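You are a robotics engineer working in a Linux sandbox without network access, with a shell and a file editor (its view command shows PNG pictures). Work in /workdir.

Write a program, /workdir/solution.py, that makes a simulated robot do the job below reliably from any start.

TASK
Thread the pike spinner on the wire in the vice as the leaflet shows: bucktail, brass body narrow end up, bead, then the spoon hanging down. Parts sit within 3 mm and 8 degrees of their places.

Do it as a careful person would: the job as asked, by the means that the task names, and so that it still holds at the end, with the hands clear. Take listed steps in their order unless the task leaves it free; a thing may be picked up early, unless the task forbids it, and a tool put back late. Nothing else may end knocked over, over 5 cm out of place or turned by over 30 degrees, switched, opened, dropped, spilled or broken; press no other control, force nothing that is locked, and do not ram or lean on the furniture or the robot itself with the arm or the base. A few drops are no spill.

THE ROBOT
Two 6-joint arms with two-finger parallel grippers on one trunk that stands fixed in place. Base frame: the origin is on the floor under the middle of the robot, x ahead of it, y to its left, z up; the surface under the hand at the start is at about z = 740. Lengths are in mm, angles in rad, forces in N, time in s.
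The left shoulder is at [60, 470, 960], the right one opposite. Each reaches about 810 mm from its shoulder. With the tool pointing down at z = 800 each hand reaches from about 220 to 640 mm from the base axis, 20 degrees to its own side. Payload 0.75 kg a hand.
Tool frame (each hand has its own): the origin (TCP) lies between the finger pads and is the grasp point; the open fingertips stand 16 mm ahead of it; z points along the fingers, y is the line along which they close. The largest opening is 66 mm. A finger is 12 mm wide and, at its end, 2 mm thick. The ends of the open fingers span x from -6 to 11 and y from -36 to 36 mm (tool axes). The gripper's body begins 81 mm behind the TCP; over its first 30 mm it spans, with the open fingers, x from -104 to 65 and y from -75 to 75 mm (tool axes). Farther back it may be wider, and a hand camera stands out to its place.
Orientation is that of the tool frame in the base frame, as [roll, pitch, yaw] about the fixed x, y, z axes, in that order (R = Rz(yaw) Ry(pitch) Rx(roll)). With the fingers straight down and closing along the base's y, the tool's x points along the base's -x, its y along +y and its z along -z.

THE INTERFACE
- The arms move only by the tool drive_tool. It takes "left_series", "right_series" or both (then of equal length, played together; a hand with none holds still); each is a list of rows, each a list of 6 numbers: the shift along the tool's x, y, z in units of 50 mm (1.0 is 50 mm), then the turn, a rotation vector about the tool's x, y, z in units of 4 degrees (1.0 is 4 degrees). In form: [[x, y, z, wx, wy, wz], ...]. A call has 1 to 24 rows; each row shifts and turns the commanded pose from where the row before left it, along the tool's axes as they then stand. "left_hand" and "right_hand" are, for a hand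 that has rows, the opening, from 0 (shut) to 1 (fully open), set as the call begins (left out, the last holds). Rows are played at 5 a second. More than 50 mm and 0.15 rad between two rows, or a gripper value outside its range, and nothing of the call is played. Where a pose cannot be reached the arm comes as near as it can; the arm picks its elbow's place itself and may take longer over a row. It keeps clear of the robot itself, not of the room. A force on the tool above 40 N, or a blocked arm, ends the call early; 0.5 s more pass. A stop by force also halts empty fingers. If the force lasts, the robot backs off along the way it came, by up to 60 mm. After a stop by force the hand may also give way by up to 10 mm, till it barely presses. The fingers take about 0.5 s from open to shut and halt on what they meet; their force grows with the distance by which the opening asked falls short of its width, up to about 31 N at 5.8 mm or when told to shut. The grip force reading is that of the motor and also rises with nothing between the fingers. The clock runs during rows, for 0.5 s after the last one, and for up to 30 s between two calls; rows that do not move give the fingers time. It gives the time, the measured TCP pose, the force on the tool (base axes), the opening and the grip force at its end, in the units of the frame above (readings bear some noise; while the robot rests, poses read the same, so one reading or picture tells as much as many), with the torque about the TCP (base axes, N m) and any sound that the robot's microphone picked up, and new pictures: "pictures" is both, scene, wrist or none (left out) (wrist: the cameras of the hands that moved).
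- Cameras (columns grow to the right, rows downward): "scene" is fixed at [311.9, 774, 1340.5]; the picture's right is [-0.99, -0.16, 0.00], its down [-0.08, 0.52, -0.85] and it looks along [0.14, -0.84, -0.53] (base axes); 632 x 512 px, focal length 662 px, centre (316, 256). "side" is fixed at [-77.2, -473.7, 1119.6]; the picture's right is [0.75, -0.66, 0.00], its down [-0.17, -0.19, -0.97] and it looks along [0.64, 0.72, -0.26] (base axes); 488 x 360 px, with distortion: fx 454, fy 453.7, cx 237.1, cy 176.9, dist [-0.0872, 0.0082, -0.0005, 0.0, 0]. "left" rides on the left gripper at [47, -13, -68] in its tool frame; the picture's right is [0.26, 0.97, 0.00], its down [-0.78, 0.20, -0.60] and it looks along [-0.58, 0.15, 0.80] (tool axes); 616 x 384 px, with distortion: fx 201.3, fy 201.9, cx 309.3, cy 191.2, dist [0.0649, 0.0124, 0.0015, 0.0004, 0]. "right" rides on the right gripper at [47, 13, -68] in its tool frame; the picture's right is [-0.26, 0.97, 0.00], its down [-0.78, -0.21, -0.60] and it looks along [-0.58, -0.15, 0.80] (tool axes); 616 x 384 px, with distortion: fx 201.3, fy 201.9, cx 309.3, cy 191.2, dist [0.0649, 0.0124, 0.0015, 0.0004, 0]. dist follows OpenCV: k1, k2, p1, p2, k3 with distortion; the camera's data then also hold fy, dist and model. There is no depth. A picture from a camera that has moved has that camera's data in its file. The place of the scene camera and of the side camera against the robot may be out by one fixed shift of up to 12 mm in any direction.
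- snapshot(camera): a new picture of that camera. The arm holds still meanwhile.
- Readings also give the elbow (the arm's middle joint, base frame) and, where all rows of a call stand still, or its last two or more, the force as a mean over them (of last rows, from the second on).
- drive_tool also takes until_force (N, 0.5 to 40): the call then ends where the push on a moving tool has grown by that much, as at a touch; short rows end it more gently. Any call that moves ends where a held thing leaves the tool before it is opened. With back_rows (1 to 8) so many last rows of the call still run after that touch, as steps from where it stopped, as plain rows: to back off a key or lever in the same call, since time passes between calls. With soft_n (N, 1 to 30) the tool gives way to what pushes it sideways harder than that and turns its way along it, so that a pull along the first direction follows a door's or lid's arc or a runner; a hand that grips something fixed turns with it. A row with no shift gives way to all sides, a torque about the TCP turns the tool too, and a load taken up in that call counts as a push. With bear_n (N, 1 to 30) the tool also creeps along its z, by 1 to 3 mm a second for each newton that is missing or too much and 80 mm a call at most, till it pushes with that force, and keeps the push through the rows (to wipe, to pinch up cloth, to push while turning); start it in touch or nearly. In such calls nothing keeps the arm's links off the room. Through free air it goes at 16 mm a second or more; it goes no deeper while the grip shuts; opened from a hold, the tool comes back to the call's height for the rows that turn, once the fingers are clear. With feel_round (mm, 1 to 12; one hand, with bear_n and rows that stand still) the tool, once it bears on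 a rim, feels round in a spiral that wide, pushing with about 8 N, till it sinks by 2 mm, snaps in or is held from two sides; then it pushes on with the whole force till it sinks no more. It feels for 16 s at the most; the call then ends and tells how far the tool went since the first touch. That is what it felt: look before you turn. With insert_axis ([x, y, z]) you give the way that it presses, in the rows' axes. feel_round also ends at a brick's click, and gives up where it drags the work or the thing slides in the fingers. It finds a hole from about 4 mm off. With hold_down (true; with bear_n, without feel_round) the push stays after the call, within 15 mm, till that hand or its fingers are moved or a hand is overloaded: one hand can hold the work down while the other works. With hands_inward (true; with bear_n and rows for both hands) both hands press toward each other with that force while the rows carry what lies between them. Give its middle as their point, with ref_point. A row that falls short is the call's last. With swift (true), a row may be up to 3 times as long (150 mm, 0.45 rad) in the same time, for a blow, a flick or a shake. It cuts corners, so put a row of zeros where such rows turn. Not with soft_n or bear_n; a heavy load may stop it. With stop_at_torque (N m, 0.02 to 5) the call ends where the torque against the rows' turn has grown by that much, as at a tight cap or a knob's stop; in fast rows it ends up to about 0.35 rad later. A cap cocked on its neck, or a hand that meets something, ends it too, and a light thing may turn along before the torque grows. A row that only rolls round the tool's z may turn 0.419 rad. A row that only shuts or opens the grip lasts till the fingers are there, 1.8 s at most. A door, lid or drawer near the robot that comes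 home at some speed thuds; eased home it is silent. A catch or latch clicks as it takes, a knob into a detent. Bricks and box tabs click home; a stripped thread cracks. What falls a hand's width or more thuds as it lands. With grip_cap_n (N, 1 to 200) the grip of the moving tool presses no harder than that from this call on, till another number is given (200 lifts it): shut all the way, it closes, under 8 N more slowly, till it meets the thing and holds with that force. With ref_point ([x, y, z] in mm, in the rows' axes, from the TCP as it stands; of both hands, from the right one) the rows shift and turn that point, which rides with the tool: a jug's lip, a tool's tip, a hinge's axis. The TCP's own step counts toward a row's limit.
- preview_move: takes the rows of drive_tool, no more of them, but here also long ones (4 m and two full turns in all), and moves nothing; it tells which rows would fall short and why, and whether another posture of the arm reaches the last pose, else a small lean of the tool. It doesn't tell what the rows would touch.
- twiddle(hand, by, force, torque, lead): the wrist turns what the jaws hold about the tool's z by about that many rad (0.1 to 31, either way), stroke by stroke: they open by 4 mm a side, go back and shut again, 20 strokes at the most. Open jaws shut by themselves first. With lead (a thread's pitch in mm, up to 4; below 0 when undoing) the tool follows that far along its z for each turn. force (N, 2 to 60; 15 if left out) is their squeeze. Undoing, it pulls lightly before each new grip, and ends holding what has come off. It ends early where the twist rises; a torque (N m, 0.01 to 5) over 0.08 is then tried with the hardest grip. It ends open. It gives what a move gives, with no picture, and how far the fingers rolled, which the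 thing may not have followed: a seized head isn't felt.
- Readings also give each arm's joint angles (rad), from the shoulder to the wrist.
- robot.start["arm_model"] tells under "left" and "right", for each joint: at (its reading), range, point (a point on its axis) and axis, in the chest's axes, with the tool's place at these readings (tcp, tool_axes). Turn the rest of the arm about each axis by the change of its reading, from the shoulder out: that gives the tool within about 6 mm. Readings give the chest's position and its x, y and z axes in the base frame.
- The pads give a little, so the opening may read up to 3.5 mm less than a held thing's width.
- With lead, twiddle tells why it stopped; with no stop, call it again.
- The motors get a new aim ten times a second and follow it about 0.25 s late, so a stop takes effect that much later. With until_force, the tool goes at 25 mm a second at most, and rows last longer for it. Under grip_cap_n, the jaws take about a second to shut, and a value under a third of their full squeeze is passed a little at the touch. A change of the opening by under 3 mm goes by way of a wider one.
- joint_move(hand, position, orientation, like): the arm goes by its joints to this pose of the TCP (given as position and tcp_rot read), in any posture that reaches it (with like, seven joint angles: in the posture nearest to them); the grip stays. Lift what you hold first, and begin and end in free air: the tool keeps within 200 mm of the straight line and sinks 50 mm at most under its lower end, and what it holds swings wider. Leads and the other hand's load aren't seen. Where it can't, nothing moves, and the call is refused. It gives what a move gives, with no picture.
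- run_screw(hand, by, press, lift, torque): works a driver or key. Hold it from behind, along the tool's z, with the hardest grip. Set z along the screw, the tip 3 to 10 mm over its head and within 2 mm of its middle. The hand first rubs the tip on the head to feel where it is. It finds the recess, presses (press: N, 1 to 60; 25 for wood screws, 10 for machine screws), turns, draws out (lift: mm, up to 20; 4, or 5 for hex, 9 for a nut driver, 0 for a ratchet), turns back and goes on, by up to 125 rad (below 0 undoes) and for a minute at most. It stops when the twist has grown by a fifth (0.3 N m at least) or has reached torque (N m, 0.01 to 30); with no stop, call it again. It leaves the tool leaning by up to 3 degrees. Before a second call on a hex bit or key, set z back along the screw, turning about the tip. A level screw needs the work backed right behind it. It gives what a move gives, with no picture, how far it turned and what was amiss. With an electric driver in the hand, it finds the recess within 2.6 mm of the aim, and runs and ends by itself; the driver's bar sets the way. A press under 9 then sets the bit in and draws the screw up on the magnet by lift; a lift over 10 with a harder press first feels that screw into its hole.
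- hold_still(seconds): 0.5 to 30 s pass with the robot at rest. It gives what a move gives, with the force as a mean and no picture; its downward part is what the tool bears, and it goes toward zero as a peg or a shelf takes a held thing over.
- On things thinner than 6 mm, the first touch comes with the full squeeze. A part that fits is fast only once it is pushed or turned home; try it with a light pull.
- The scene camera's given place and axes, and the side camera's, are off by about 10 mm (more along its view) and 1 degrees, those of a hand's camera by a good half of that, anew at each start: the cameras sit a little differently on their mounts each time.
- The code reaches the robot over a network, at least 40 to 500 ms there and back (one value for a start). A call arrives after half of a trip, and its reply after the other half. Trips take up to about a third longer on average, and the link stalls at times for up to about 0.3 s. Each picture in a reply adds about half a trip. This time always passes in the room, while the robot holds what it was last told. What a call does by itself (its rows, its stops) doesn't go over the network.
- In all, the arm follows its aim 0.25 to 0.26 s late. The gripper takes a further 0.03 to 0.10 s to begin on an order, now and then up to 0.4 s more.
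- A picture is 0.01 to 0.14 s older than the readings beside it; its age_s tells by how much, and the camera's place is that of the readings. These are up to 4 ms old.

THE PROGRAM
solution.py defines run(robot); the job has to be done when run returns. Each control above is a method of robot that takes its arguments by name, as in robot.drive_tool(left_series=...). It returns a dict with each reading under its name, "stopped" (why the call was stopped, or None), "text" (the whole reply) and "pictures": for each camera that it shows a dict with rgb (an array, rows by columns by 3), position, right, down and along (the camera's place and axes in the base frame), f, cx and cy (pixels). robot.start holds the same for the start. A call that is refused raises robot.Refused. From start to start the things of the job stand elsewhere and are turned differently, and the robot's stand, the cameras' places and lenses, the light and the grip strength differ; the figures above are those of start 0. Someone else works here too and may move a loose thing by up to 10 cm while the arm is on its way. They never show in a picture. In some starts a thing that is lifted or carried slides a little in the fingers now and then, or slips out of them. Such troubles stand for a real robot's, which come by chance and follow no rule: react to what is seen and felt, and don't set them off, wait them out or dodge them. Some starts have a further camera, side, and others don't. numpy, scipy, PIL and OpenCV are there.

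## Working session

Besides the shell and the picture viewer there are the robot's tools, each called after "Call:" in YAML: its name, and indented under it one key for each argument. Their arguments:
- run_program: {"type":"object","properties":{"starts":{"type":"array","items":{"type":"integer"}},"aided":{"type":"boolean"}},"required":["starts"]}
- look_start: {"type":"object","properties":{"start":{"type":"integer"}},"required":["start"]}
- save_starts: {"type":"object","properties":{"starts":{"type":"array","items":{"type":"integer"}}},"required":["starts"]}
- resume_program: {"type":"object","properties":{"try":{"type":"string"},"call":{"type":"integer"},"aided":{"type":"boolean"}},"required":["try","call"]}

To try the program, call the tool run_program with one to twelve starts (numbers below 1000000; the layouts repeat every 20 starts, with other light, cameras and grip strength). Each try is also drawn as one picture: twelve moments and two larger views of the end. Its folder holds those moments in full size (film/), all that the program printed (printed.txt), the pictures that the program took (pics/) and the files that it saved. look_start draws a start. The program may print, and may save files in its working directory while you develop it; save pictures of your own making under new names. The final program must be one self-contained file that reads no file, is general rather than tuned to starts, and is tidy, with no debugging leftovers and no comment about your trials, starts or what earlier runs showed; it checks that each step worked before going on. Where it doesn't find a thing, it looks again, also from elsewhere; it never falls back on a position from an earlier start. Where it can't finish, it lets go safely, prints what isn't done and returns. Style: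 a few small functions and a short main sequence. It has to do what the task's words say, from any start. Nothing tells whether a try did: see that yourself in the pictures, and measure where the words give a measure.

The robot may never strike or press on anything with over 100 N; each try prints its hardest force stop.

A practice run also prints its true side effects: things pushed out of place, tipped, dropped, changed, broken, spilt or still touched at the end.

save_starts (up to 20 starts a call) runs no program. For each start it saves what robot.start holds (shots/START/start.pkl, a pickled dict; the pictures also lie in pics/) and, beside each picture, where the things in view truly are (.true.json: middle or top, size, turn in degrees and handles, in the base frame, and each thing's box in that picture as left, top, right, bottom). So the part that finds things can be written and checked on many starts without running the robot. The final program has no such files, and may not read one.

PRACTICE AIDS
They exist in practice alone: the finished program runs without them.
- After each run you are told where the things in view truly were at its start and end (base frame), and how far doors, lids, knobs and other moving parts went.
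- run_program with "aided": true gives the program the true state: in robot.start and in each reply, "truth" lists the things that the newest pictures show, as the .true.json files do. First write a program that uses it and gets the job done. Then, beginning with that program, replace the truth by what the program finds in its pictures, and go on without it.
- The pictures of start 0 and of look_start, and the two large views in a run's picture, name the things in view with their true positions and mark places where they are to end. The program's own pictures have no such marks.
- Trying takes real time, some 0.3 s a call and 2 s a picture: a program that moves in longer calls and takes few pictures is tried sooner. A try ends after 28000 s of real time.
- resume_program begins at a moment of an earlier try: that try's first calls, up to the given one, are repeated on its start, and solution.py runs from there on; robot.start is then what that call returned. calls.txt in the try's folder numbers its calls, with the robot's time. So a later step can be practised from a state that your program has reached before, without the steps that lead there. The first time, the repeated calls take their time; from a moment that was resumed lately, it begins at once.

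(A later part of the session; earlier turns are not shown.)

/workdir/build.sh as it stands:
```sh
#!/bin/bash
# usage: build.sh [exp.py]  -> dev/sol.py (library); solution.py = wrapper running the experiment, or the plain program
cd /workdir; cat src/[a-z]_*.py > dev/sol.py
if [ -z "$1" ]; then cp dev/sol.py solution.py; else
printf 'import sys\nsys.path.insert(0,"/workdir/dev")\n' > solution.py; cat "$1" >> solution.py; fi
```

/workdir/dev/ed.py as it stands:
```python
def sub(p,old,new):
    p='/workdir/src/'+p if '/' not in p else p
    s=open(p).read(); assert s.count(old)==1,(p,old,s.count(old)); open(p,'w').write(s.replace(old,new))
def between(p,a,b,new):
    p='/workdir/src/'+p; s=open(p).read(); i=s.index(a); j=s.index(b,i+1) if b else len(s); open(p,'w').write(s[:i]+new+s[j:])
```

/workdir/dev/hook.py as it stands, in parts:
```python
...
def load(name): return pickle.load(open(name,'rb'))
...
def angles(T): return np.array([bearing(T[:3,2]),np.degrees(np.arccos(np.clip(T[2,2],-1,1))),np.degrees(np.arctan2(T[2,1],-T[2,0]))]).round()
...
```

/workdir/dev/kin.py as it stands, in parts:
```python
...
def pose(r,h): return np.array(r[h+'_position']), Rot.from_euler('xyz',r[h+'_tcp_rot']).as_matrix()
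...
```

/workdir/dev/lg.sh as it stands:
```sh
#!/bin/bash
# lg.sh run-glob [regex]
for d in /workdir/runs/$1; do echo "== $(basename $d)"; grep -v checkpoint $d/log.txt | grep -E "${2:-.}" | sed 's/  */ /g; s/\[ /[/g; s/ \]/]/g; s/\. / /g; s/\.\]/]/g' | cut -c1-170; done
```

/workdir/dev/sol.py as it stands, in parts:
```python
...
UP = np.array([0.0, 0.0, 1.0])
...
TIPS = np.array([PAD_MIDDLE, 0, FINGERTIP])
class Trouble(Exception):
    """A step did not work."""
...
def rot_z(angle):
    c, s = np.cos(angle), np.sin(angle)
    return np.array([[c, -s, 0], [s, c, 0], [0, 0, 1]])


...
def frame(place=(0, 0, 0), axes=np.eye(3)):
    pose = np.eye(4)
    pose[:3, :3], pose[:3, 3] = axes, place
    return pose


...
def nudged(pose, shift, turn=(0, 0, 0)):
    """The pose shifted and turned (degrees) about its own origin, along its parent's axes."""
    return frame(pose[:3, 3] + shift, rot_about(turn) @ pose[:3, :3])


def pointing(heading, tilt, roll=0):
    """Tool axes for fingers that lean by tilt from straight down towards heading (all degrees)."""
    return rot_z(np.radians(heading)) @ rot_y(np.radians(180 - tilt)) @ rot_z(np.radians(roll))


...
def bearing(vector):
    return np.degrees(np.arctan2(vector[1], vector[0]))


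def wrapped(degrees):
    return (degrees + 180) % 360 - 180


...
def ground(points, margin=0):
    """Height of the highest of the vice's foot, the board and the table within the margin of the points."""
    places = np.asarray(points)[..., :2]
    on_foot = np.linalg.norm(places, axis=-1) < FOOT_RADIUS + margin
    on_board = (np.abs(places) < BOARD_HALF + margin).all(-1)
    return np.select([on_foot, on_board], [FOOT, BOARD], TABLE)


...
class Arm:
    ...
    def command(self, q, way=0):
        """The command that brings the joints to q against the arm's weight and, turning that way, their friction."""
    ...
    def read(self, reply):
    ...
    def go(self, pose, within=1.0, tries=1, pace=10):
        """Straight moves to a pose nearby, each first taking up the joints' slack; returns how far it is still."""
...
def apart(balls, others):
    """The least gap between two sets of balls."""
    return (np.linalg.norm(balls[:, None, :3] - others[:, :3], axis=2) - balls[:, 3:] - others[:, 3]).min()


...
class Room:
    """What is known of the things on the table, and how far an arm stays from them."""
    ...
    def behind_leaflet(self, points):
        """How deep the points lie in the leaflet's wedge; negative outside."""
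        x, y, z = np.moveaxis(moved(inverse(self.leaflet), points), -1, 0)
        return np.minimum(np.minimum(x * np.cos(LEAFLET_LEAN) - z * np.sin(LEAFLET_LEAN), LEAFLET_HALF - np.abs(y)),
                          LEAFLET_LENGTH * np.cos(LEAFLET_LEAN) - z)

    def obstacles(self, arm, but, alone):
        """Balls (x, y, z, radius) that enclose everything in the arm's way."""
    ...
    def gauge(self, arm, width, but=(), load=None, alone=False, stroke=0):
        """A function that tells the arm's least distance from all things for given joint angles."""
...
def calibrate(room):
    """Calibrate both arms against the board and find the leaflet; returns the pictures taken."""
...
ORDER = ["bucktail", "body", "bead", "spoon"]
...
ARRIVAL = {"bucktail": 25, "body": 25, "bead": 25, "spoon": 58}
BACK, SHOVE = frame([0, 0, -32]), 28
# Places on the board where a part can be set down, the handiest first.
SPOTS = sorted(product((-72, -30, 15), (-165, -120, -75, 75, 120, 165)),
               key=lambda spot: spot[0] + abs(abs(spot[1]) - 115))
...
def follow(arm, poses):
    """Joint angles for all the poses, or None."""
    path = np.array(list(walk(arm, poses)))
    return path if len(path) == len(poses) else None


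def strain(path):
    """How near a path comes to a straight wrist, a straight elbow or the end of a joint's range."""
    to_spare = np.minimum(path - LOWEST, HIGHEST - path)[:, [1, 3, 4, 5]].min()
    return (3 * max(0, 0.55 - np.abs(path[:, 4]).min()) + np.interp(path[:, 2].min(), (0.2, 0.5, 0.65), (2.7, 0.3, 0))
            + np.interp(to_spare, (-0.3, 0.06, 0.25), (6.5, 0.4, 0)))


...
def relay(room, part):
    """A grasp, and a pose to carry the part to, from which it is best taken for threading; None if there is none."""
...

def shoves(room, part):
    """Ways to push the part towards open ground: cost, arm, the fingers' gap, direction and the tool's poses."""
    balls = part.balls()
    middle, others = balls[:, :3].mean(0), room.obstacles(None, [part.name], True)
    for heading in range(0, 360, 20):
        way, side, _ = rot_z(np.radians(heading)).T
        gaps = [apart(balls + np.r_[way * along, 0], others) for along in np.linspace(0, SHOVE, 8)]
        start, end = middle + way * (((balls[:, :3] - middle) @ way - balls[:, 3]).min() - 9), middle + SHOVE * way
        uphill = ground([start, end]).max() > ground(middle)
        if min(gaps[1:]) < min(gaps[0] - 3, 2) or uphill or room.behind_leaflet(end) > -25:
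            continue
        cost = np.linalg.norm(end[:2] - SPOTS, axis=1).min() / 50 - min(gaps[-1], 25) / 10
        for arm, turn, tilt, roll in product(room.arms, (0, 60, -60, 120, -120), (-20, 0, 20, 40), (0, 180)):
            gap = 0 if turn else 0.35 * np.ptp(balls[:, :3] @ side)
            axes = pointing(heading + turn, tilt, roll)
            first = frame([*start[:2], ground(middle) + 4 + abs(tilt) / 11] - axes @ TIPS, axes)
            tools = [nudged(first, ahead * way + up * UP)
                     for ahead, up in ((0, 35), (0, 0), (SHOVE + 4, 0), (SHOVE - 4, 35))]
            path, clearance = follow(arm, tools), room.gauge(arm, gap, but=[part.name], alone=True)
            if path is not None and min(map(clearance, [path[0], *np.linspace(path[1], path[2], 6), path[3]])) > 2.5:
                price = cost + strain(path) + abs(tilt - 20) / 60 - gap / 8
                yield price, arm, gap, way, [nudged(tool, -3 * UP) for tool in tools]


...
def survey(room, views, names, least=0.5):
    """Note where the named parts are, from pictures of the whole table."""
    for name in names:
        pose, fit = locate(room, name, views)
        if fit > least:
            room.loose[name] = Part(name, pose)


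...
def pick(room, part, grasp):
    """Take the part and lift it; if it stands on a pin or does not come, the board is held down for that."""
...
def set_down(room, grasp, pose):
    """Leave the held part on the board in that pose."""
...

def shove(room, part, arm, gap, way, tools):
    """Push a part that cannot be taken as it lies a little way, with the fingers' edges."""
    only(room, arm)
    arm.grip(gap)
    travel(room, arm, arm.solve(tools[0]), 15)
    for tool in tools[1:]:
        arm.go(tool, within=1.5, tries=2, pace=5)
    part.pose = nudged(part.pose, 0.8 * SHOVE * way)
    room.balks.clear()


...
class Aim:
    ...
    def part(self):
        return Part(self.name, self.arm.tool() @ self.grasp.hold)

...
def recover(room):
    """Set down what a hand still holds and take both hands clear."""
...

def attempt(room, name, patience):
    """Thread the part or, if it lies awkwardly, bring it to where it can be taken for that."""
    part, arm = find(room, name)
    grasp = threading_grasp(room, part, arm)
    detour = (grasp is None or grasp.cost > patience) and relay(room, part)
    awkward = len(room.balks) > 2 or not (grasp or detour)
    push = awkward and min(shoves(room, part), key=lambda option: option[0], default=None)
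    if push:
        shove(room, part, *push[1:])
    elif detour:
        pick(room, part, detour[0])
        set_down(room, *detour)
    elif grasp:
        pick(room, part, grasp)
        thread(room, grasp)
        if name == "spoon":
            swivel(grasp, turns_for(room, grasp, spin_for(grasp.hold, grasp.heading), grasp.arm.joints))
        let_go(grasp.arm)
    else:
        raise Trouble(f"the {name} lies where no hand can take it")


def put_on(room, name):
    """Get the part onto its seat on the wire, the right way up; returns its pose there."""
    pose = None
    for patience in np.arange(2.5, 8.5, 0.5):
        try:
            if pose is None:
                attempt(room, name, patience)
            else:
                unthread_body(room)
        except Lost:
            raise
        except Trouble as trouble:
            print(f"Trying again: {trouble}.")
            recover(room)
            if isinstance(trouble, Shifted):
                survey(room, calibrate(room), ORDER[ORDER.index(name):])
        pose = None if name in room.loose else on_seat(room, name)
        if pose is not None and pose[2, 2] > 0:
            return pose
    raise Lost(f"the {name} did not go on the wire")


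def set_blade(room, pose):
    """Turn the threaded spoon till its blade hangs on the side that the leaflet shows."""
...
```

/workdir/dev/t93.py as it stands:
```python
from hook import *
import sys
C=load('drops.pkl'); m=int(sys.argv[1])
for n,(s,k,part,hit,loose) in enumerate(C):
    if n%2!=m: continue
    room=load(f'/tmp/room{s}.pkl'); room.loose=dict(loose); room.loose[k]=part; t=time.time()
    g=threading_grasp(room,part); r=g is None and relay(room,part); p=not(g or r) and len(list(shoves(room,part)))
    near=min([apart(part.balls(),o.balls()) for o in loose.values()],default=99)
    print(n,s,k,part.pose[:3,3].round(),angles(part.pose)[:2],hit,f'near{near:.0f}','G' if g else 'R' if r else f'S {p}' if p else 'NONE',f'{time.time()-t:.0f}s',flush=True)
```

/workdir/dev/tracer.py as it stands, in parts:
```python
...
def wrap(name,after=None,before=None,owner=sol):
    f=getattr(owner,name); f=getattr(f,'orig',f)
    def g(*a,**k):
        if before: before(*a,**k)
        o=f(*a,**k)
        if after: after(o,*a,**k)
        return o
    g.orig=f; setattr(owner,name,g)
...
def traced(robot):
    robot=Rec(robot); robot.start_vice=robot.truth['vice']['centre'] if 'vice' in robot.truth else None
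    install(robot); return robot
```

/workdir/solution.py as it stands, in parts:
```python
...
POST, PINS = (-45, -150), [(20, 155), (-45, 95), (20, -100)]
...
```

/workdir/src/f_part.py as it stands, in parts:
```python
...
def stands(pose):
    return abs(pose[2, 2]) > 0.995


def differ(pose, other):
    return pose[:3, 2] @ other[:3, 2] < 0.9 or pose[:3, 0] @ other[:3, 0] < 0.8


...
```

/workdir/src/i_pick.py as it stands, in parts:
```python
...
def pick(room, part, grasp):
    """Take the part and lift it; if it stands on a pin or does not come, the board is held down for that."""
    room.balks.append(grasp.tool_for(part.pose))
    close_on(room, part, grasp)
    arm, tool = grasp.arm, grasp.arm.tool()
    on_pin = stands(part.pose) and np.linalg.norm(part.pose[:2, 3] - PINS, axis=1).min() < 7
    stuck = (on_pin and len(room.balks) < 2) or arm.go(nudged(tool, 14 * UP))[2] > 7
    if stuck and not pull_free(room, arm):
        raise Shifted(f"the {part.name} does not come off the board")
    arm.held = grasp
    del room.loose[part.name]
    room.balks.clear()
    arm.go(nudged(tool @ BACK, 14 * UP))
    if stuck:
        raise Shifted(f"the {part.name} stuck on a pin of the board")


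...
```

```bash
cd /workdir/dev; cat > e1.py <<'E'
from ed import *
between('h_plan.py','def shoves(room, part):',None,'''def open_ways(room, part):
    """Headings in which the part can be pushed, each with the place where the fingers start and a cost."""
    balls = part.balls()
    middle, others = balls[:, :3].mean(0), room.obstacles(None, [part.name], True)
    for heading in range(0, 360, 15):
        way = rot_z(np.radians(heading))[:, 0]
        gaps = [apart(balls + np.r_[way * along, 0], others) for along in np.linspace(0, SHOVE, 8)]
        start, end = middle + way * (((balls[:, :3] - middle) @ way - balls[:, 3]).min() - 9), middle + SHOVE * way
        uphill = ground([start, end]).max() > ground(middle)
        if min(gaps[1:]) > min(gaps[0] - 3, 2) and not uphill and room.behind_leaflet(end) < -25:
            cost = np.linalg.norm(end[:2] - SPOTS, axis=1).min() / 50 - min(gaps[-1], 25) / 10
            yield heading, np.r_[start[:2], ground(middle)], cost


def best_shove(room, part):
    """The best way to push the part towards open ground: arm, the fingers' gap, direction and tool poses; or None."""
    options = []
    for (heading, start, cost), arm, turn in product(open_ways(room, part), room.arms, range(-150, 181, 30)):
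        way, side, _ = rot_z(np.radians(heading)).T
        gap = 0 if turn else 0.35 * np.ptp(part.balls()[:, :3] @ side)
        before, during = (room.gauge(arm, gap, but=but, alone=True) for but in ([], [part.name]))
        for tilt, roll in product((-20, 0, 20, 40, 46), (0, 180)):
            axes = pointing(heading + turn, tilt, roll)
            first = frame(start + (4 + abs(tilt) / 11) * UP - axes @ TIPS, axes)
            tools = [nudged(first, ahead * way + up * UP)
                     for ahead, up in ((0, 35), (0, 0), (SHOVE + 4, 0), (SHOVE - 4, 35))]
            path = follow(arm, tools)
            if path is not None and min(map(before, path[:2])) > 2.5:
                if all(during(q) > 2.5 for q in (*np.linspace(path[1], path[2], 6), path[3])):
                    price = cost + strain(path) + abs(tilt - 20) / 60 - gap / 8
                    options.append((price, arm, gap, way, [nudged(tool, -3 * UP) for tool in tools]))
    return min(options, key=lambda option: option[0])[1:] if options else None


''')
sub('m_main.py','''def attempt(room, name, patience):''','''def make_room(room, part):
    """Carry or push away another part that hems this one in."""
    gaps = [(apart(other.balls(), part.balls()), name) for name, other in room.loose.items() if other is not part]
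    for other, _ in (find(room, name) for gap, name in sorted(gaps) if gap < 40):
        if detour := relay(room, other):
            return carry(room, other, *detour)
        if push := best_shove(room, other):
            return shove(room, other, *push)
    raise Trouble(f"the {part.name} lies where no hand can take it")


def attempt(room, name, patience):''')
sub('m_main.py','''    push = awkward and min(shoves(room, part), key=lambda option: option[0], default=None)
    if push:
        shove(room, part, *push[1:])
    elif detour:
        pick(room, part, detour[0])
        set_down(room, *detour)
''','''    if push := awkward and best_shove(room, part):
        shove(room, part, *push)
    elif detour:
        carry(room, part, *detour)
''')
sub('m_main.py','''        raise Trouble(f"the {name} lies where no hand can take it")
''','''        make_room(room, part)
''')
sub('i_pick.py','''def shove(room, part, arm''','''def carry(room, part, grasp, pose):
    pick(room, part, grasp)
    set_down(room, grasp, pose)


def shove(room, part, arm''')
E
python e1.py; cd ..; cat src/[a-z]_*.py > dev/sol.py; cd dev; sed -i 's/len(list(shoves(room,part)))/bool(best_shove(room,part))/' t93.py; cat > t95.py <<'E'
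from hook import *
C=load('drops.pkl')
def D(p): return p and (p[0].side,round(p[1],1),round(bearing(p[2])),angles(p[3][1])[:2])
for l in open('/tmp/drops0.txt'):
    if 'NONE' in l or ' S ' in l:
        n=int(l.split()[0]); s,k,part,hit,loose=C[n]
        room=load(f'/tmp/room{s}.pkl'); room.loose=dict(loose); room.loose[k]=part; t=time.time()
        print(l.strip(),'->',D(best_shove(room,part)),f'{time.time()-t:.0f}s',flush=True)
room=load('r339.pkl')
for k in('body','spoon'): t=time.time(); print(k,D(best_shove(room,room.loose[k])),time.time()-t)
room.loose.pop('spoon'); part=room.loose['body']; part.pose[0,3]-=60; t=time.time(); print(D(best_shove(room,part)),time.time()-t)
E
python t95.py
```

```text
10 1 body [109. -30. 757.] [153.  93.] step near195 NONE 1s -> ('left', np.float64(7.3), -75, array([-75., 134.])) 1s
12 1 bead [ 110. -128.  758.] [0. 0.] step near151 NONE 0s -> None 1s
42 4 bucktail [109. -54. 760.] [53. 97.] step near48 NONE 0s -> ('right', 0, 75, array([ 45., 134.])) 1s
50 5 body [ 56. 218. 747.] [-17.  93.] step near245 S 4 4s -> ('left', 0, -165, array([-75., 140.])) 1s
64 7 bead [ 109. -148.  758.] [0. 0.] step near167 NONE 0s -> None 1s
76 8 body [ 110. -128.  757.] [84. 93.] step near234 NONE 0s -> None 1s
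126 14 body [ 59.  -0. 757.] [-51.  93.] None near12 NONE 0s -> None 1s
128 14 bead [ 43.  31. 758.] [0. 0.] step near119 NONE 2s -> ('left', 0, -45, array([-75., 140.])) 0s
144 16 bead [ 23.  51. 758.] [53. 90.] None near196 NONE 1s -> ('left', 0, -15, array([-75., 134.])) 0s
156 17 bucktail [  3. -83. 760.] [-13.  97.] None near87 NONE 0s -> ('right', np.float64(6.4), 15, array([ 15., 134.])) 0s
158 17 bead [-26. -45. 758.] [58. 90.] step near158 NONE 0s -> None 0s
170 18 body [ 21.  54. 757.] [26. 93.] step near166 S 7 1s -> ('left', 0, 0, array([-90., 140.])) 0s
176 19 bead [ 110. -122.  758.] [101.  90.] step near225 NONE 0s -> None 1s
13 1 spoon [ -48. -174.  757.] [-26.  62.] None near99 S 89 2s -> ('right', 0, -75, array([ 15., 160.])) 2s
21 2 body [-120.  151.  747.] [64. 93.] step near44 S 15 9s -> ('left', np.float64(1.9), 75, array([ 75., 160.])) 1s
41 4 spoon [-118. -137.  747.] [41. 62.] step near99 S 344 4s -> ('right', np.float64(19.4), -30, array([-30., 160.])) 4s
55 6 bucktail [  52. -104.  760.] [77. 97.] None near135 NONE 1s -> None 1s
77 8 body [109. -90. 757.] [120.  93.] step near217 NONE 0s -> None 1s
79 8 bead [-118.  -49.  748.] [25. 90.] step near255 NONE 5s -> ('left', 0, -90, array([ -0., 160.])) 1s
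99 11 bead [ -32. -139.  758.] [-10.  90.] post near89 NONE 1s -> None 2s
105 11 body [  69. -102.  757.] [143.  93.] None near134 NONE 1s -> None 1s
179 19 body [101. -36. 757.] [-18.  93.] None near184 NONE 1s -> None 1s
body None 0.45961952209472656
spoon ('left', np.float64(9.8), -45, array([-45., 160.])) 2.0982091426849365
('left', np.float64(8.1), 15, array([ 15., 160.])) 7.076921701431274
```

```bash
cd /workdir; sed -n '148,176p' runs/062_start339/calls.txt | cut -c1-150; cat > dev/x14.py <<'E'
from tracer import *
def run(robot):
    robot=traced(robot); robot.start_vice=[520,150,0]
    wrap('make_room',before=lambda room,part: print('make_room',part.name))
    room=Room(robot); sol.survey(room,calibrate(room),ORDER[1:])
    try:
        for name in ORDER[1:]: pose=put_on(room,name)
        set_blade(room,pose); print('done')
    except Trouble as e: print('LOST',e)
    recover(room)
E
./build.sh dev/x14.py
```

```text
148 268.7 s drive_tool
149 271.6 s drive_tool
150 272.4 s joint_move
151 273.1 s drive_tool
152 276.0 s drive_tool
153 276.8 s joint_move
154 277.6 s drive_tool
155 279.8 s drive_tool
156 280.6 s joint_move
157 281.6 s drive_tool
158 283.4 s drive_tool
159 284.2 s joint_move
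160 287.2 s drive_tool
161 288.2 s joint_move
162 289.0 s drive_tool
163 292.0 s drive_tool
164 292.8 s joint_move
165 293.6 s drive_tool
166 296.7 s drive_tool
167 297.4 s joint_move
168 298.2 s drive_tool
169 300.9 s drive_tool
170 301.8 s joint_move
171 302.5 s drive_tool
172 304.8 s drive_tool
173 305.6 s joint_move
174 306.4 s drive_tool
175 309.6 s drive_tool
176 310.4 s joint_move
```

Call:
resume_program:
  try: "062_start339"
  call: 219
  aided: true

```text
start 339: the program crashed; ended at 460 s after 0 calls; force stops 0; side effects: none; picture: runs/064_start339/film.png
truly, at the start (base frame, mm): yellow bucktail middle [414.0, 153.0, 770.0], turned 146.0 degrees; brass spinner body middle [451.0, -58.0, 764.0], turned 53.0 degrees; red bead middle [592.0, 318.0, 757.0], turned 7.0 degrees; spinner spoon middle [387.0, -25.0, 744.0], turned -48.0 degrees; spinner vice middle [520.0, 150.0, 846.0], turned -90.0 degrees; spinner board middle [520.0, 150.0, 779.0], turned -90.0 degrees; pike spinner leaflet middle [774.0, 162.0, 873.0], turned -90.0 degrees
truly, at the end (base frame, mm): yellow bucktail middle [520.0, 151.0, 832.0], turned 98.0 degrees; brass spinner body middle [396.0, -7.0, 747.0], turned 51.0 degrees; red bead middle [592.0, 318.0, 757.0], turned 7.0 degrees; spinner spoon middle [385.0, -26.0, 744.0], turned -41.0 degrees; spinner vice middle [520.0, 150.0, 846.0], turned -90.0 degrees
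Traceback (most recent call last):
  File "solution.py", line 7, in run
    room=Room(robot); sol.survey(room,calibrate(room),ORDER[1:])
  File "/workdir/dev/sol.py", line 419, in __init__
    board = find_board([View(robot.start["pictures"][camera]) for camera in ("scene", "left", "right")])
                             ~~~~~~~~~~~~~~~~~~~~~~~^^^^^^^^
KeyError: 'scene'
```

```bash
cd /workdir; cat > dev/x14.py <<'E'
from tracer import *
def run(robot):
    robot=traced(robot); robot.start_vice=[520,150,0]
    wrap('make_room',before=lambda room,part: print('make_room',part.name))
    now=robot.start; robot.start=load('/workdir/shots/339/start.pkl')
    room=Room(robot)
    for a in room.arms: a.read(now); a.aim=a.command(a.joints)
    sol.survey(room,calibrate(room),ORDER[1:])
    try:
        for name in ORDER[1:]: pose=put_on(room,name)
        set_blade(room,pose); print('done')
    except Trouble as e: print('LOST',e)
    recover(room)
E
./build.sh dev/x14.py
```

```text
(no output)
```

Call:
resume_program:
  try: "062_start339"
  call: 219
  aided: true

```text
start 339: the program ran to its end; ended at 1628 s after 572 calls; force stops 0; side effects: none; picture: runs/065_start339/film.png
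truly, at the start (base frame, mm): yellow bucktail middle [414.0, 153.0, 770.0], turned 146.0 degrees; brass spinner body middle [451.0, -58.0, 764.0], turned 53.0 degrees; red bead middle [592.0, 318.0, 757.0], turned 7.0 degrees; spinner spoon middle [387.0, -25.0, 744.0], turned -48.0 degrees; spinner vice middle [520.0, 150.0, 846.0], turned -90.0 degrees; spinner board middle [520.0, 150.0, 779.0], turned -90.0 degrees; pike spinner leaflet middle [774.0, 162.0, 873.0], turned -90.0 degrees
truly, at the end (base frame, mm): yellow bucktail middle [521.0, 150.0, 832.0], turned 98.0 degrees; brass spinner body middle [520.0, 150.0, 866.0], turned -95.0 degrees; red bead middle [520.0, 151.0, 887.0], turned 13.0 degrees; spinner spoon middle [520.0, 146.0, 880.0], turned -90.0 degrees; spinner vice middle [520.0, 150.0, 846.0], turned -90.0 degrees
make_room body
128 Trying again: the fingers do not get round the body.
173 Trying again: the left hand stopped: stopped in row 4 (left hand): the held thing left the tool; the commanded
244 Trying again: the right hand stopped: stopped in row 8 (right hand): the held thing left the tool; the command
done
```

```bash
cd /workdir; dev/lg.sh '065*' 'match|shove|relay|pick |PRINT|set down|seat|survey' | head -60
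```

```text
== 065_start339
36 survey body [-123 -157 748] bead [71 168 758] spoon [-140 -154 747]
45 match body 3 0.74 [-123 -157.3 748.6] [140 90 160] true [-124 -157 747] y51 t93
45 relay None
54 match spoon 3 0.57 [-141.5 -155.8 747.8] [96 53 -144] true [-135 -176 744] y-41 t63
90 survey body [-123 -157 749] bead [71 168 758] spoon [-141 -155 747]
99 match spoon 3 0.58 [-141.2 -155.6 749.6] [99 103 -8] true [-135 -176 744] y-41 t63
99 relay None
106 shoved to [-147 -134 749.6] [99 103 -8] true [-138 -164 744] y-91 t62
116 match body 3 0.7 [-122.1 -155.3 748.3] [136 91 -163] true [-123 -156 747] y48 t93
116 relay ('right', 14, '[-73 -120.3 757.3] [-164 91 -163]')
116 pick body right 3.2 hold [8.83 -0 14.43] [-0.99 0 -0.1] heading None
128 PRINT Trying again: the fingers do not get round the body.
143 match body 3 0.78 [-120.3 -152 748.1] [122 95 -178] true [-121 -152 747] y34 t93
143 relay None
149 shoved to [-120.3 -129.6 748.1] [122 95 -178] true [-124 -131 747] y54 t93
160 match body 3 0.83 [-122.6 -130.6 747.8] [140 94 1] true [-124 -131 747] y54 t93
160 relay ('left', 14, '[-72.8 -119.3 757.2] [140 94 1]')
160 pick body left 4.1 hold [-5.27 -0 14.43] [0.99 0 -0.1] heading None
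173 PRINT Trying again: the left hand stopped: stopped in row 4 (left hand): the held thing left the tool; the commanded pose is now the measured one.
185 seat body 2 0.36 [-0.3 -0 865.9] [147 178 146] yaw -179 true [-55 -166 757] y171 t98 vice true [0 0 846] y-90 t0
221 survey bead [72 168 757] spoon [-147 -143 748] body [-54 -166 757]
230 match body 3 0.91 [-53.6 -166 756.8] [-123 98 3] true [-55 -166 757] y171 t98
230 pick body right 2.1 hold [-1.13 -0 10.44] [-0.99 0 -0.14] heading 64
244 PRINT Trying again: the right hand stopped: stopped in row 8 (right hand): the held thing left the tool; the commanded pose is now the measured one.
255 seat body 2 0.36 [-0.2 0.3 866.2] [164 178 170] yaw 173 true [4 -173 757] y-35 t93 vice true [0 0 846] y-90 t0
291 survey bead [71 168 757] spoon [-147 -143 748] body [5 -174 757]
300 match body 3 0.98 [6.5 -174.2 757] [57 92 0] true [4 -173 757] y-35 t93
300 relay ('right', 14.8, '[-71.1 -74.3 757.3] [37 92 0]')
300 pick body right 0.9 hold [6.04 0 13] [0.87 0 0.5] heading None
324 set down [-71.1 -74.3 757.3] [37 92 0]
336 match body 3 0.99 [-72.6 -73.1 757.8] [39 91 176] true [-74 -73 757] y-54 t93
336 pick body left 0.4 hold [-0.6 0 10.69] [-0.98 0 0.17] heading -35
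386 seat body 2 0.79 [-0.1 0 866.5] [95 2 -98] yaw -3 true [0 0 866] y-95 t0 vice true [0 0 846] y-90 t0
397 match bead 3 0.95 [72.5 168.2 758.3] [47 0 -47] true [72 168 757] y7 t0
397 pick bead left -0.1 hold [3.91 -0 10] [-0.79 0 -0.62] heading -75
447 seat bead 2 0.92 [0.2 0.1 887.3] [111 1 -102] yaw 9 true [1 1 887] y13 t0 vice true [0 0 846] y-90 t0
458 match spoon 3 0.92 [-146.6 -142.4 748.6] [106 63 -162] true [-140 -163 744] y-38 t63
458 pick spoon left -0.0 hold [4.01 -0 11.04] [-0.72 0 -0.69] heading -65
526 seat spoon 2 0.82 [0.2 0.3 901.3] [148 8 -3] yaw 145 true [-3 3 880] y145 t7 vice true [0 0 846] y-90 t0
570 seat spoon 2 0.74 [-0.1 0.6 901.5] [-88 8 -0] yaw -89 true [0 -4 880] y-90 t8 vice true [0 0 846] y-90 t0
```

View /workdir/runs/065_start339/film.png

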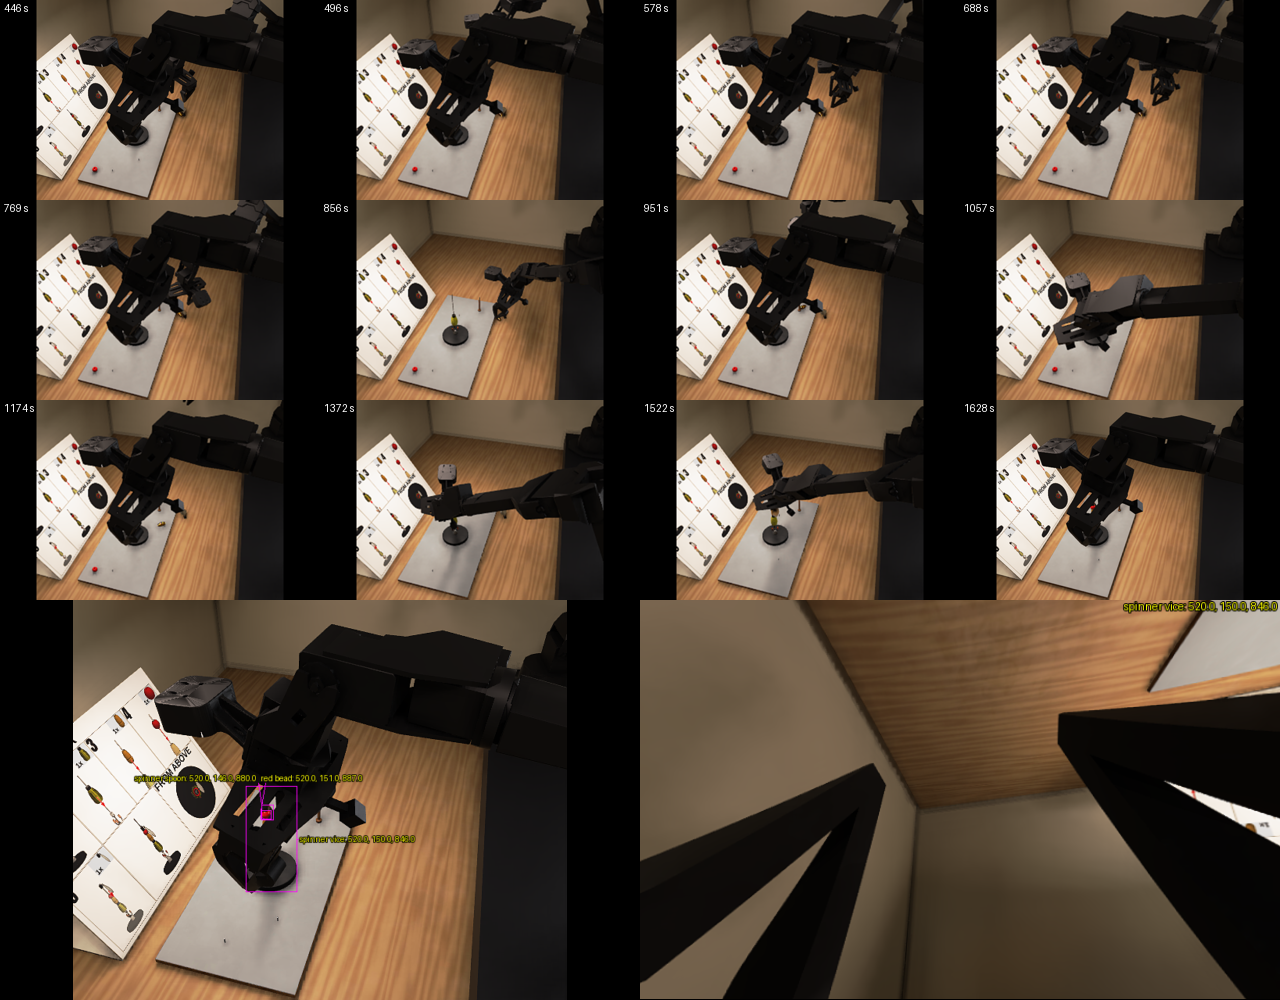

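```bash
cd /workdir/dev; cp sol.py /tmp/sol_keep.py; sed -i 's/product((-20, 0, 20, 40, 46), (0, 180))/product((-20, 0, 20, 33, 40, 46), (0, 180) if gap else range(0,360,45))/' sol.py; python t95.py | sed 's/np.float64//; s/array//' | grep -E 'NONE|^body|^spoon|^\('; echo; sed -i 's/^BACK, SHOVE = frame(\[0, 0, -32\]), 28/BACK, SHOVE = frame([0, 0, -32]), 14/' sol.py;  python t95.py | sed 's/np.float64//; s/array//' | grep -E 'None [0-9]s$'; cp /tmp/sol_keep.py sol.py
```

```text
10 1 body [109. -30. 757.] [153.  93.] step near195 NONE 1s -> ('left', 0, -120, ([-60., 147.])) 3s
12 1 bead [ 110. -128.  758.] [0. 0.] step near151 NONE 0s -> None 2s
42 4 bucktail [109. -54. 760.] [53. 97.] step near48 NONE 0s -> ('right', 0, 75, ([ 45., 134.])) 2s
64 7 bead [ 109. -148.  758.] [0. 0.] step near167 NONE 0s -> None 2s
76 8 body [ 110. -128.  757.] [84. 93.] step near234 NONE 0s -> None 2s
126 14 body [ 59.  -0. 757.] [-51.  93.] None near12 NONE 0s -> None 1s
128 14 bead [ 43.  31. 758.] [0. 0.] step near119 NONE 2s -> ('left', 0, -45, ([-75., 140.])) 2s
144 16 bead [ 23.  51. 758.] [53. 90.] None near196 NONE 1s -> ('left', 0, 0, ([-60., 147.])) 1s
156 17 bucktail [  3. -83. 760.] [-13.  97.] None near87 NONE 0s -> ('right', (6.4), 15, ([ 15., 134.])) 1s
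158 17 bead [-26. -45. 758.] [58. 90.] step near158 NONE 0s -> ('right', 0, -45, ([ 15., 134.])) 1s
176 19 bead [ 110. -122.  758.] [101.  90.] step near225 NONE 0s -> ('left', 0, 45, ([-15., 134.])) 2s
55 6 bucktail [  52. -104.  760.] [77. 97.] None near135 NONE 1s -> ('left', 0, 45, ([-45., 160.])) 3s
77 8 body [109. -90. 757.] [120.  93.] step near217 NONE 0s -> None 2s
79 8 bead [-118.  -49.  748.] [25. 90.] step near255 NONE 5s -> ('left', 0, -90, ([-30., 160.])) 3s
99 11 bead [ -32. -139.  758.] [-10.  90.] post near89 NONE 1s -> None 6s
105 11 body [  69. -102.  757.] [143.  93.] None near134 NONE 1s -> ('right', 0, 135, ([ 45., 134.])) 3s
179 19 body [101. -36. 757.] [-18.  93.] None near184 NONE 1s -> ('left', 0, -105, ([-75., 140.])) 4s
body None 1.4693753719329834
spoon ('left', (9.8), -45, ([-45., 160.])) 6.915127277374268
('left', (8.1), 15, ([ 15., 160.])) 22.75630021095276

12 1 bead [ 110. -128.  758.] [0. 0.] step near151 NONE 0s -> None 2s
64 7 bead [ 109. -148.  758.] [0. 0.] step near167 NONE 0s -> None 2s
76 8 body [ 110. -128.  757.] [84. 93.] step near234 NONE 0s -> None 2s
77 8 body [109. -90. 757.] [120.  93.] step near217 NONE 0s -> None 2s
99 11 bead [ -32. -139.  758.] [-10.  90.] post near89 NONE 1s -> None 5s
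```

```bash
cd /workdir/dev; cat > e2.py <<'E'
from ed import *
between('h_plan.py','def open_ways(room, part):',None,'''def open_ways(room, part):
    """Headings in which the part can be pushed, each with the place where the fingers start and a cost."""
    balls = part.balls()
    middle, others = balls[:, :3].mean(0), room.obstacles(None, [part.name], True)
    for heading in range(0, 360, 15):
        way = rot_z(np.radians(heading))[:, 0]
        gaps = [apart(balls + np.r_[way * along, 0], others) for along in np.linspace(0, SHOVE, 8)]
        start, end = middle + way * (((balls[:, :3] - middle) @ way - balls[:, 3]).min() - 9), middle + SHOVE * way
        uphill, under_a_step = ground([start, end]).max() > ground(middle), ground(end, 16) > ground(middle)
        if min(gaps[1:]) > min(gaps[0] - 3, 2) and not uphill and room.behind_leaflet(end) < -25:
            cost = np.linalg.norm(end[:2] - SPOTS, axis=1).min() / 50 - min(gaps[-1], 25) / 10 + under_a_step
            yield heading, np.r_[start[:2], ground(middle)], cost


def shoves(room, part):
    """Pushes of the part that are within reach: cost, arm, the fingers' gap, direction and the tool's poses."""
    for (heading, start, cost), turn in product(open_ways(room, part), range(-150, 181, 30)):
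        way, side, _ = rot_z(np.radians(heading)).T
        gap = 0 if turn else 0.35 * np.ptp(part.balls()[:, :3] @ side)
        for tilt, roll in product((-20, 0, 20, 33, 40, 46), range(0, 360, 180 if gap else 45)):
            axes = pointing(heading + turn, tilt, roll)
            tools = [frame(start + ahead * way + (up + 4 + abs(tilt) / 11) * UP - axes @ TIPS, axes)
                     for ahead, up in ((0, 35), (0, 0), (SHOVE + 4, 0), (SHOVE - 4, 35))]
            price = cost + abs(tilt - 20) / 60 - gap / 8 + abs(wrapped(4 * (turn - roll))) / 360
            for arm in room.arms:
                if (path := follow(arm, tools)) is not None:
                    yield price + strain(path), arm, gap, way, tools


def best_shove(room, part):
    """The best push in which the hand touches only the part, and that only once it is down; None if there is none."""
    for _, arm, gap, way, tools in sorted(shoves(room, part), key=lambda option: option[0]):
        above, start, end, away = follow(arm, tools)
        before, during = (room.gauge(arm, gap, but=but, alone=True) for but in ([], [part.name]))
        if min(before(above), before(start)) > 2.5 and all(during(q) > 2.5 for q in (*np.linspace(start, end, 6), away)):
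            return arm, gap, way, tools
    return None


''')
sub('i_pick.py','''        arm.go(tool, within=1.5, tries=2, pace=5)
    part.pose''','''        arm.go(nudged(tool, -3 * UP), within=1.5, tries=2, pace=5)
    part.pose''')
sub('m_main.py','np.arange(2.5, 8.5, 0.5)','np.arange(2.5, 10.5, 0.5)')
E
python e2.py; cd ..; cat src/[a-z]_*.py > dev/sol.py; cd dev; python t95.py | sed 's/np.float64//; s/array//'; awk 'length>120' sol.py
```

```text
10 1 body [109. -30. 757.] [153.  93.] step near195 NONE 1s -> ('left', (7.3), -75, ([-75., 134.])) 1s
12 1 bead [ 110. -128.  758.] [0. 0.] step near151 NONE 0s -> None 1s
42 4 bucktail [109. -54. 760.] [53. 97.] step near48 NONE 0s -> ('right', 0, 60, ([ 30., 134.])) 1s
50 5 body [ 56. 218. 747.] [-17.  93.] step near245 S 4 4s -> ('left', 0, -165, ([-75., 160.])) 1s
64 7 bead [ 109. -148.  758.] [0. 0.] step near167 NONE 0s -> None 1s
76 8 body [ 110. -128.  757.] [84. 93.] step near234 NONE 0s -> None 1s
126 14 body [ 59.  -0. 757.] [-51.  93.] None near12 NONE 0s -> None 1s
128 14 bead [ 43.  31. 758.] [0. 0.] step near119 NONE 2s -> ('left', 0, -45, ([-75., 140.])) 1s
144 16 bead [ 23.  51. 758.] [53. 90.] None near196 NONE 1s -> ('left', 0, 0, ([-60., 147.])) 1s
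156 17 bucktail [  3. -83. 760.] [-13.  97.] None near87 NONE 0s -> ('right', (6.4), 15, ([ 15., 134.])) 0s
158 17 bead [-26. -45. 758.] [58. 90.] step near158 NONE 0s -> ('right', 0, -45, ([ 15., 134.])) 0s
170 18 body [ 21.  54. 757.] [26. 93.] step near166 S 7 1s -> ('left', 0, 0, ([-90., 140.])) 1s
176 19 bead [ 110. -122.  758.] [101.  90.] step near225 NONE 0s -> ('left', 0, 45, ([-15., 134.])) 1s
13 1 spoon [ -48. -174.  757.] [-26.  62.] None near99 S 89 2s -> ('right', 0, -75, ([ 15., 160.])) 2s
21 2 body [-120.  151.  747.] [64. 93.] step near44 S 15 9s -> ('left', (1.9), 75, ([ 75., 160.])) 1s
41 4 spoon [-118. -137.  747.] [41. 62.] step near99 S 344 4s -> ('right', (17.3), -75, ([-75., 160.])) 2s
55 6 bucktail [  52. -104.  760.] [77. 97.] None near135 NONE 1s -> ('left', 0, 30, ([-30., 160.])) 1s
77 8 body [109. -90. 757.] [120.  93.] step near217 NONE 0s -> None 1s
79 8 bead [-118.  -49.  748.] [25. 90.] step near255 NONE 5s -> ('left', 0, -90, ([ -0., 160.])) 1s
99 11 bead [ -32. -139.  758.] [-10.  90.] post near89 NONE 1s -> None 6s
105 11 body [  69. -102.  757.] [143.  93.] None near134 NONE 1s -> ('right', 0, 135, ([ 45., 134.])) 2s
179 19 body [101. -36. 757.] [-18.  93.] None near184 NONE 1s -> ('left', 0, -105, ([-75., 134.])) 2s
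body None 2.1942036151885986
spoon ('left', (9.8), -45, ([-45., 160.])) 4.86284065246582
('left', (8.1), 15, ([ 15., 160.])) 4.31679368019104
        if min(before(above), before(start)) > 2.5 and all(during(q) > 2.5 for q in (*np.linspace(start, end, 6), away)):
```

```bash
cd /workdir/dev; cat > e3.py <<'E'
from ed import *
sub('h_plan.py','''        above, start, end, away = follow(arm, tools)
''','''        above, down, end, away = follow(arm, tools)
''')
sub('h_plan.py','''if min(before(above), before(start)) > 2.5 and all(during(q) > 2.5 for q in (*np.linspace(start, end, 6), away)):''',
'''if min(before(above), before(down)) > 2.5 and all(during(q) > 2.5 for q in (*np.linspace(down, end, 6), away)):''')
sub('f_part.py','''def differ(pose, other):''','''def on_pin(pose):
    return stands(pose) and np.linalg.norm(pose[:2, 3] - PINS, axis=1).min() < 7


def differ(pose, other):''')
sub('i_pick.py','''    on_pin = stands(part.pose) and np.linalg.norm(part.pose[:2, 3] - PINS, axis=1).min() < 7
    stuck = (on_pin and len''','''    stuck = (on_pin(part.pose) and len''')
sub('m_main.py','''    if push := awkward and best_shove(room, part):''','''    if push := awkward and not on_pin(part.pose) and best_shove(room, part):''')
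E
python e3.py; cd ..; ./build.sh; rm -rf __pycache__; awk 'length>120' solution.py; python -m pyflakes solution.py 2>&1 | head; python -c "import ast;ast.parse(open('solution.py').read())"; cp solution.py dev/plain_v6.py; diff dev/plain_v5.py solution.py | grep -c '^[<>]'
```

```text
python3.13: No module named pyflakes
84
```

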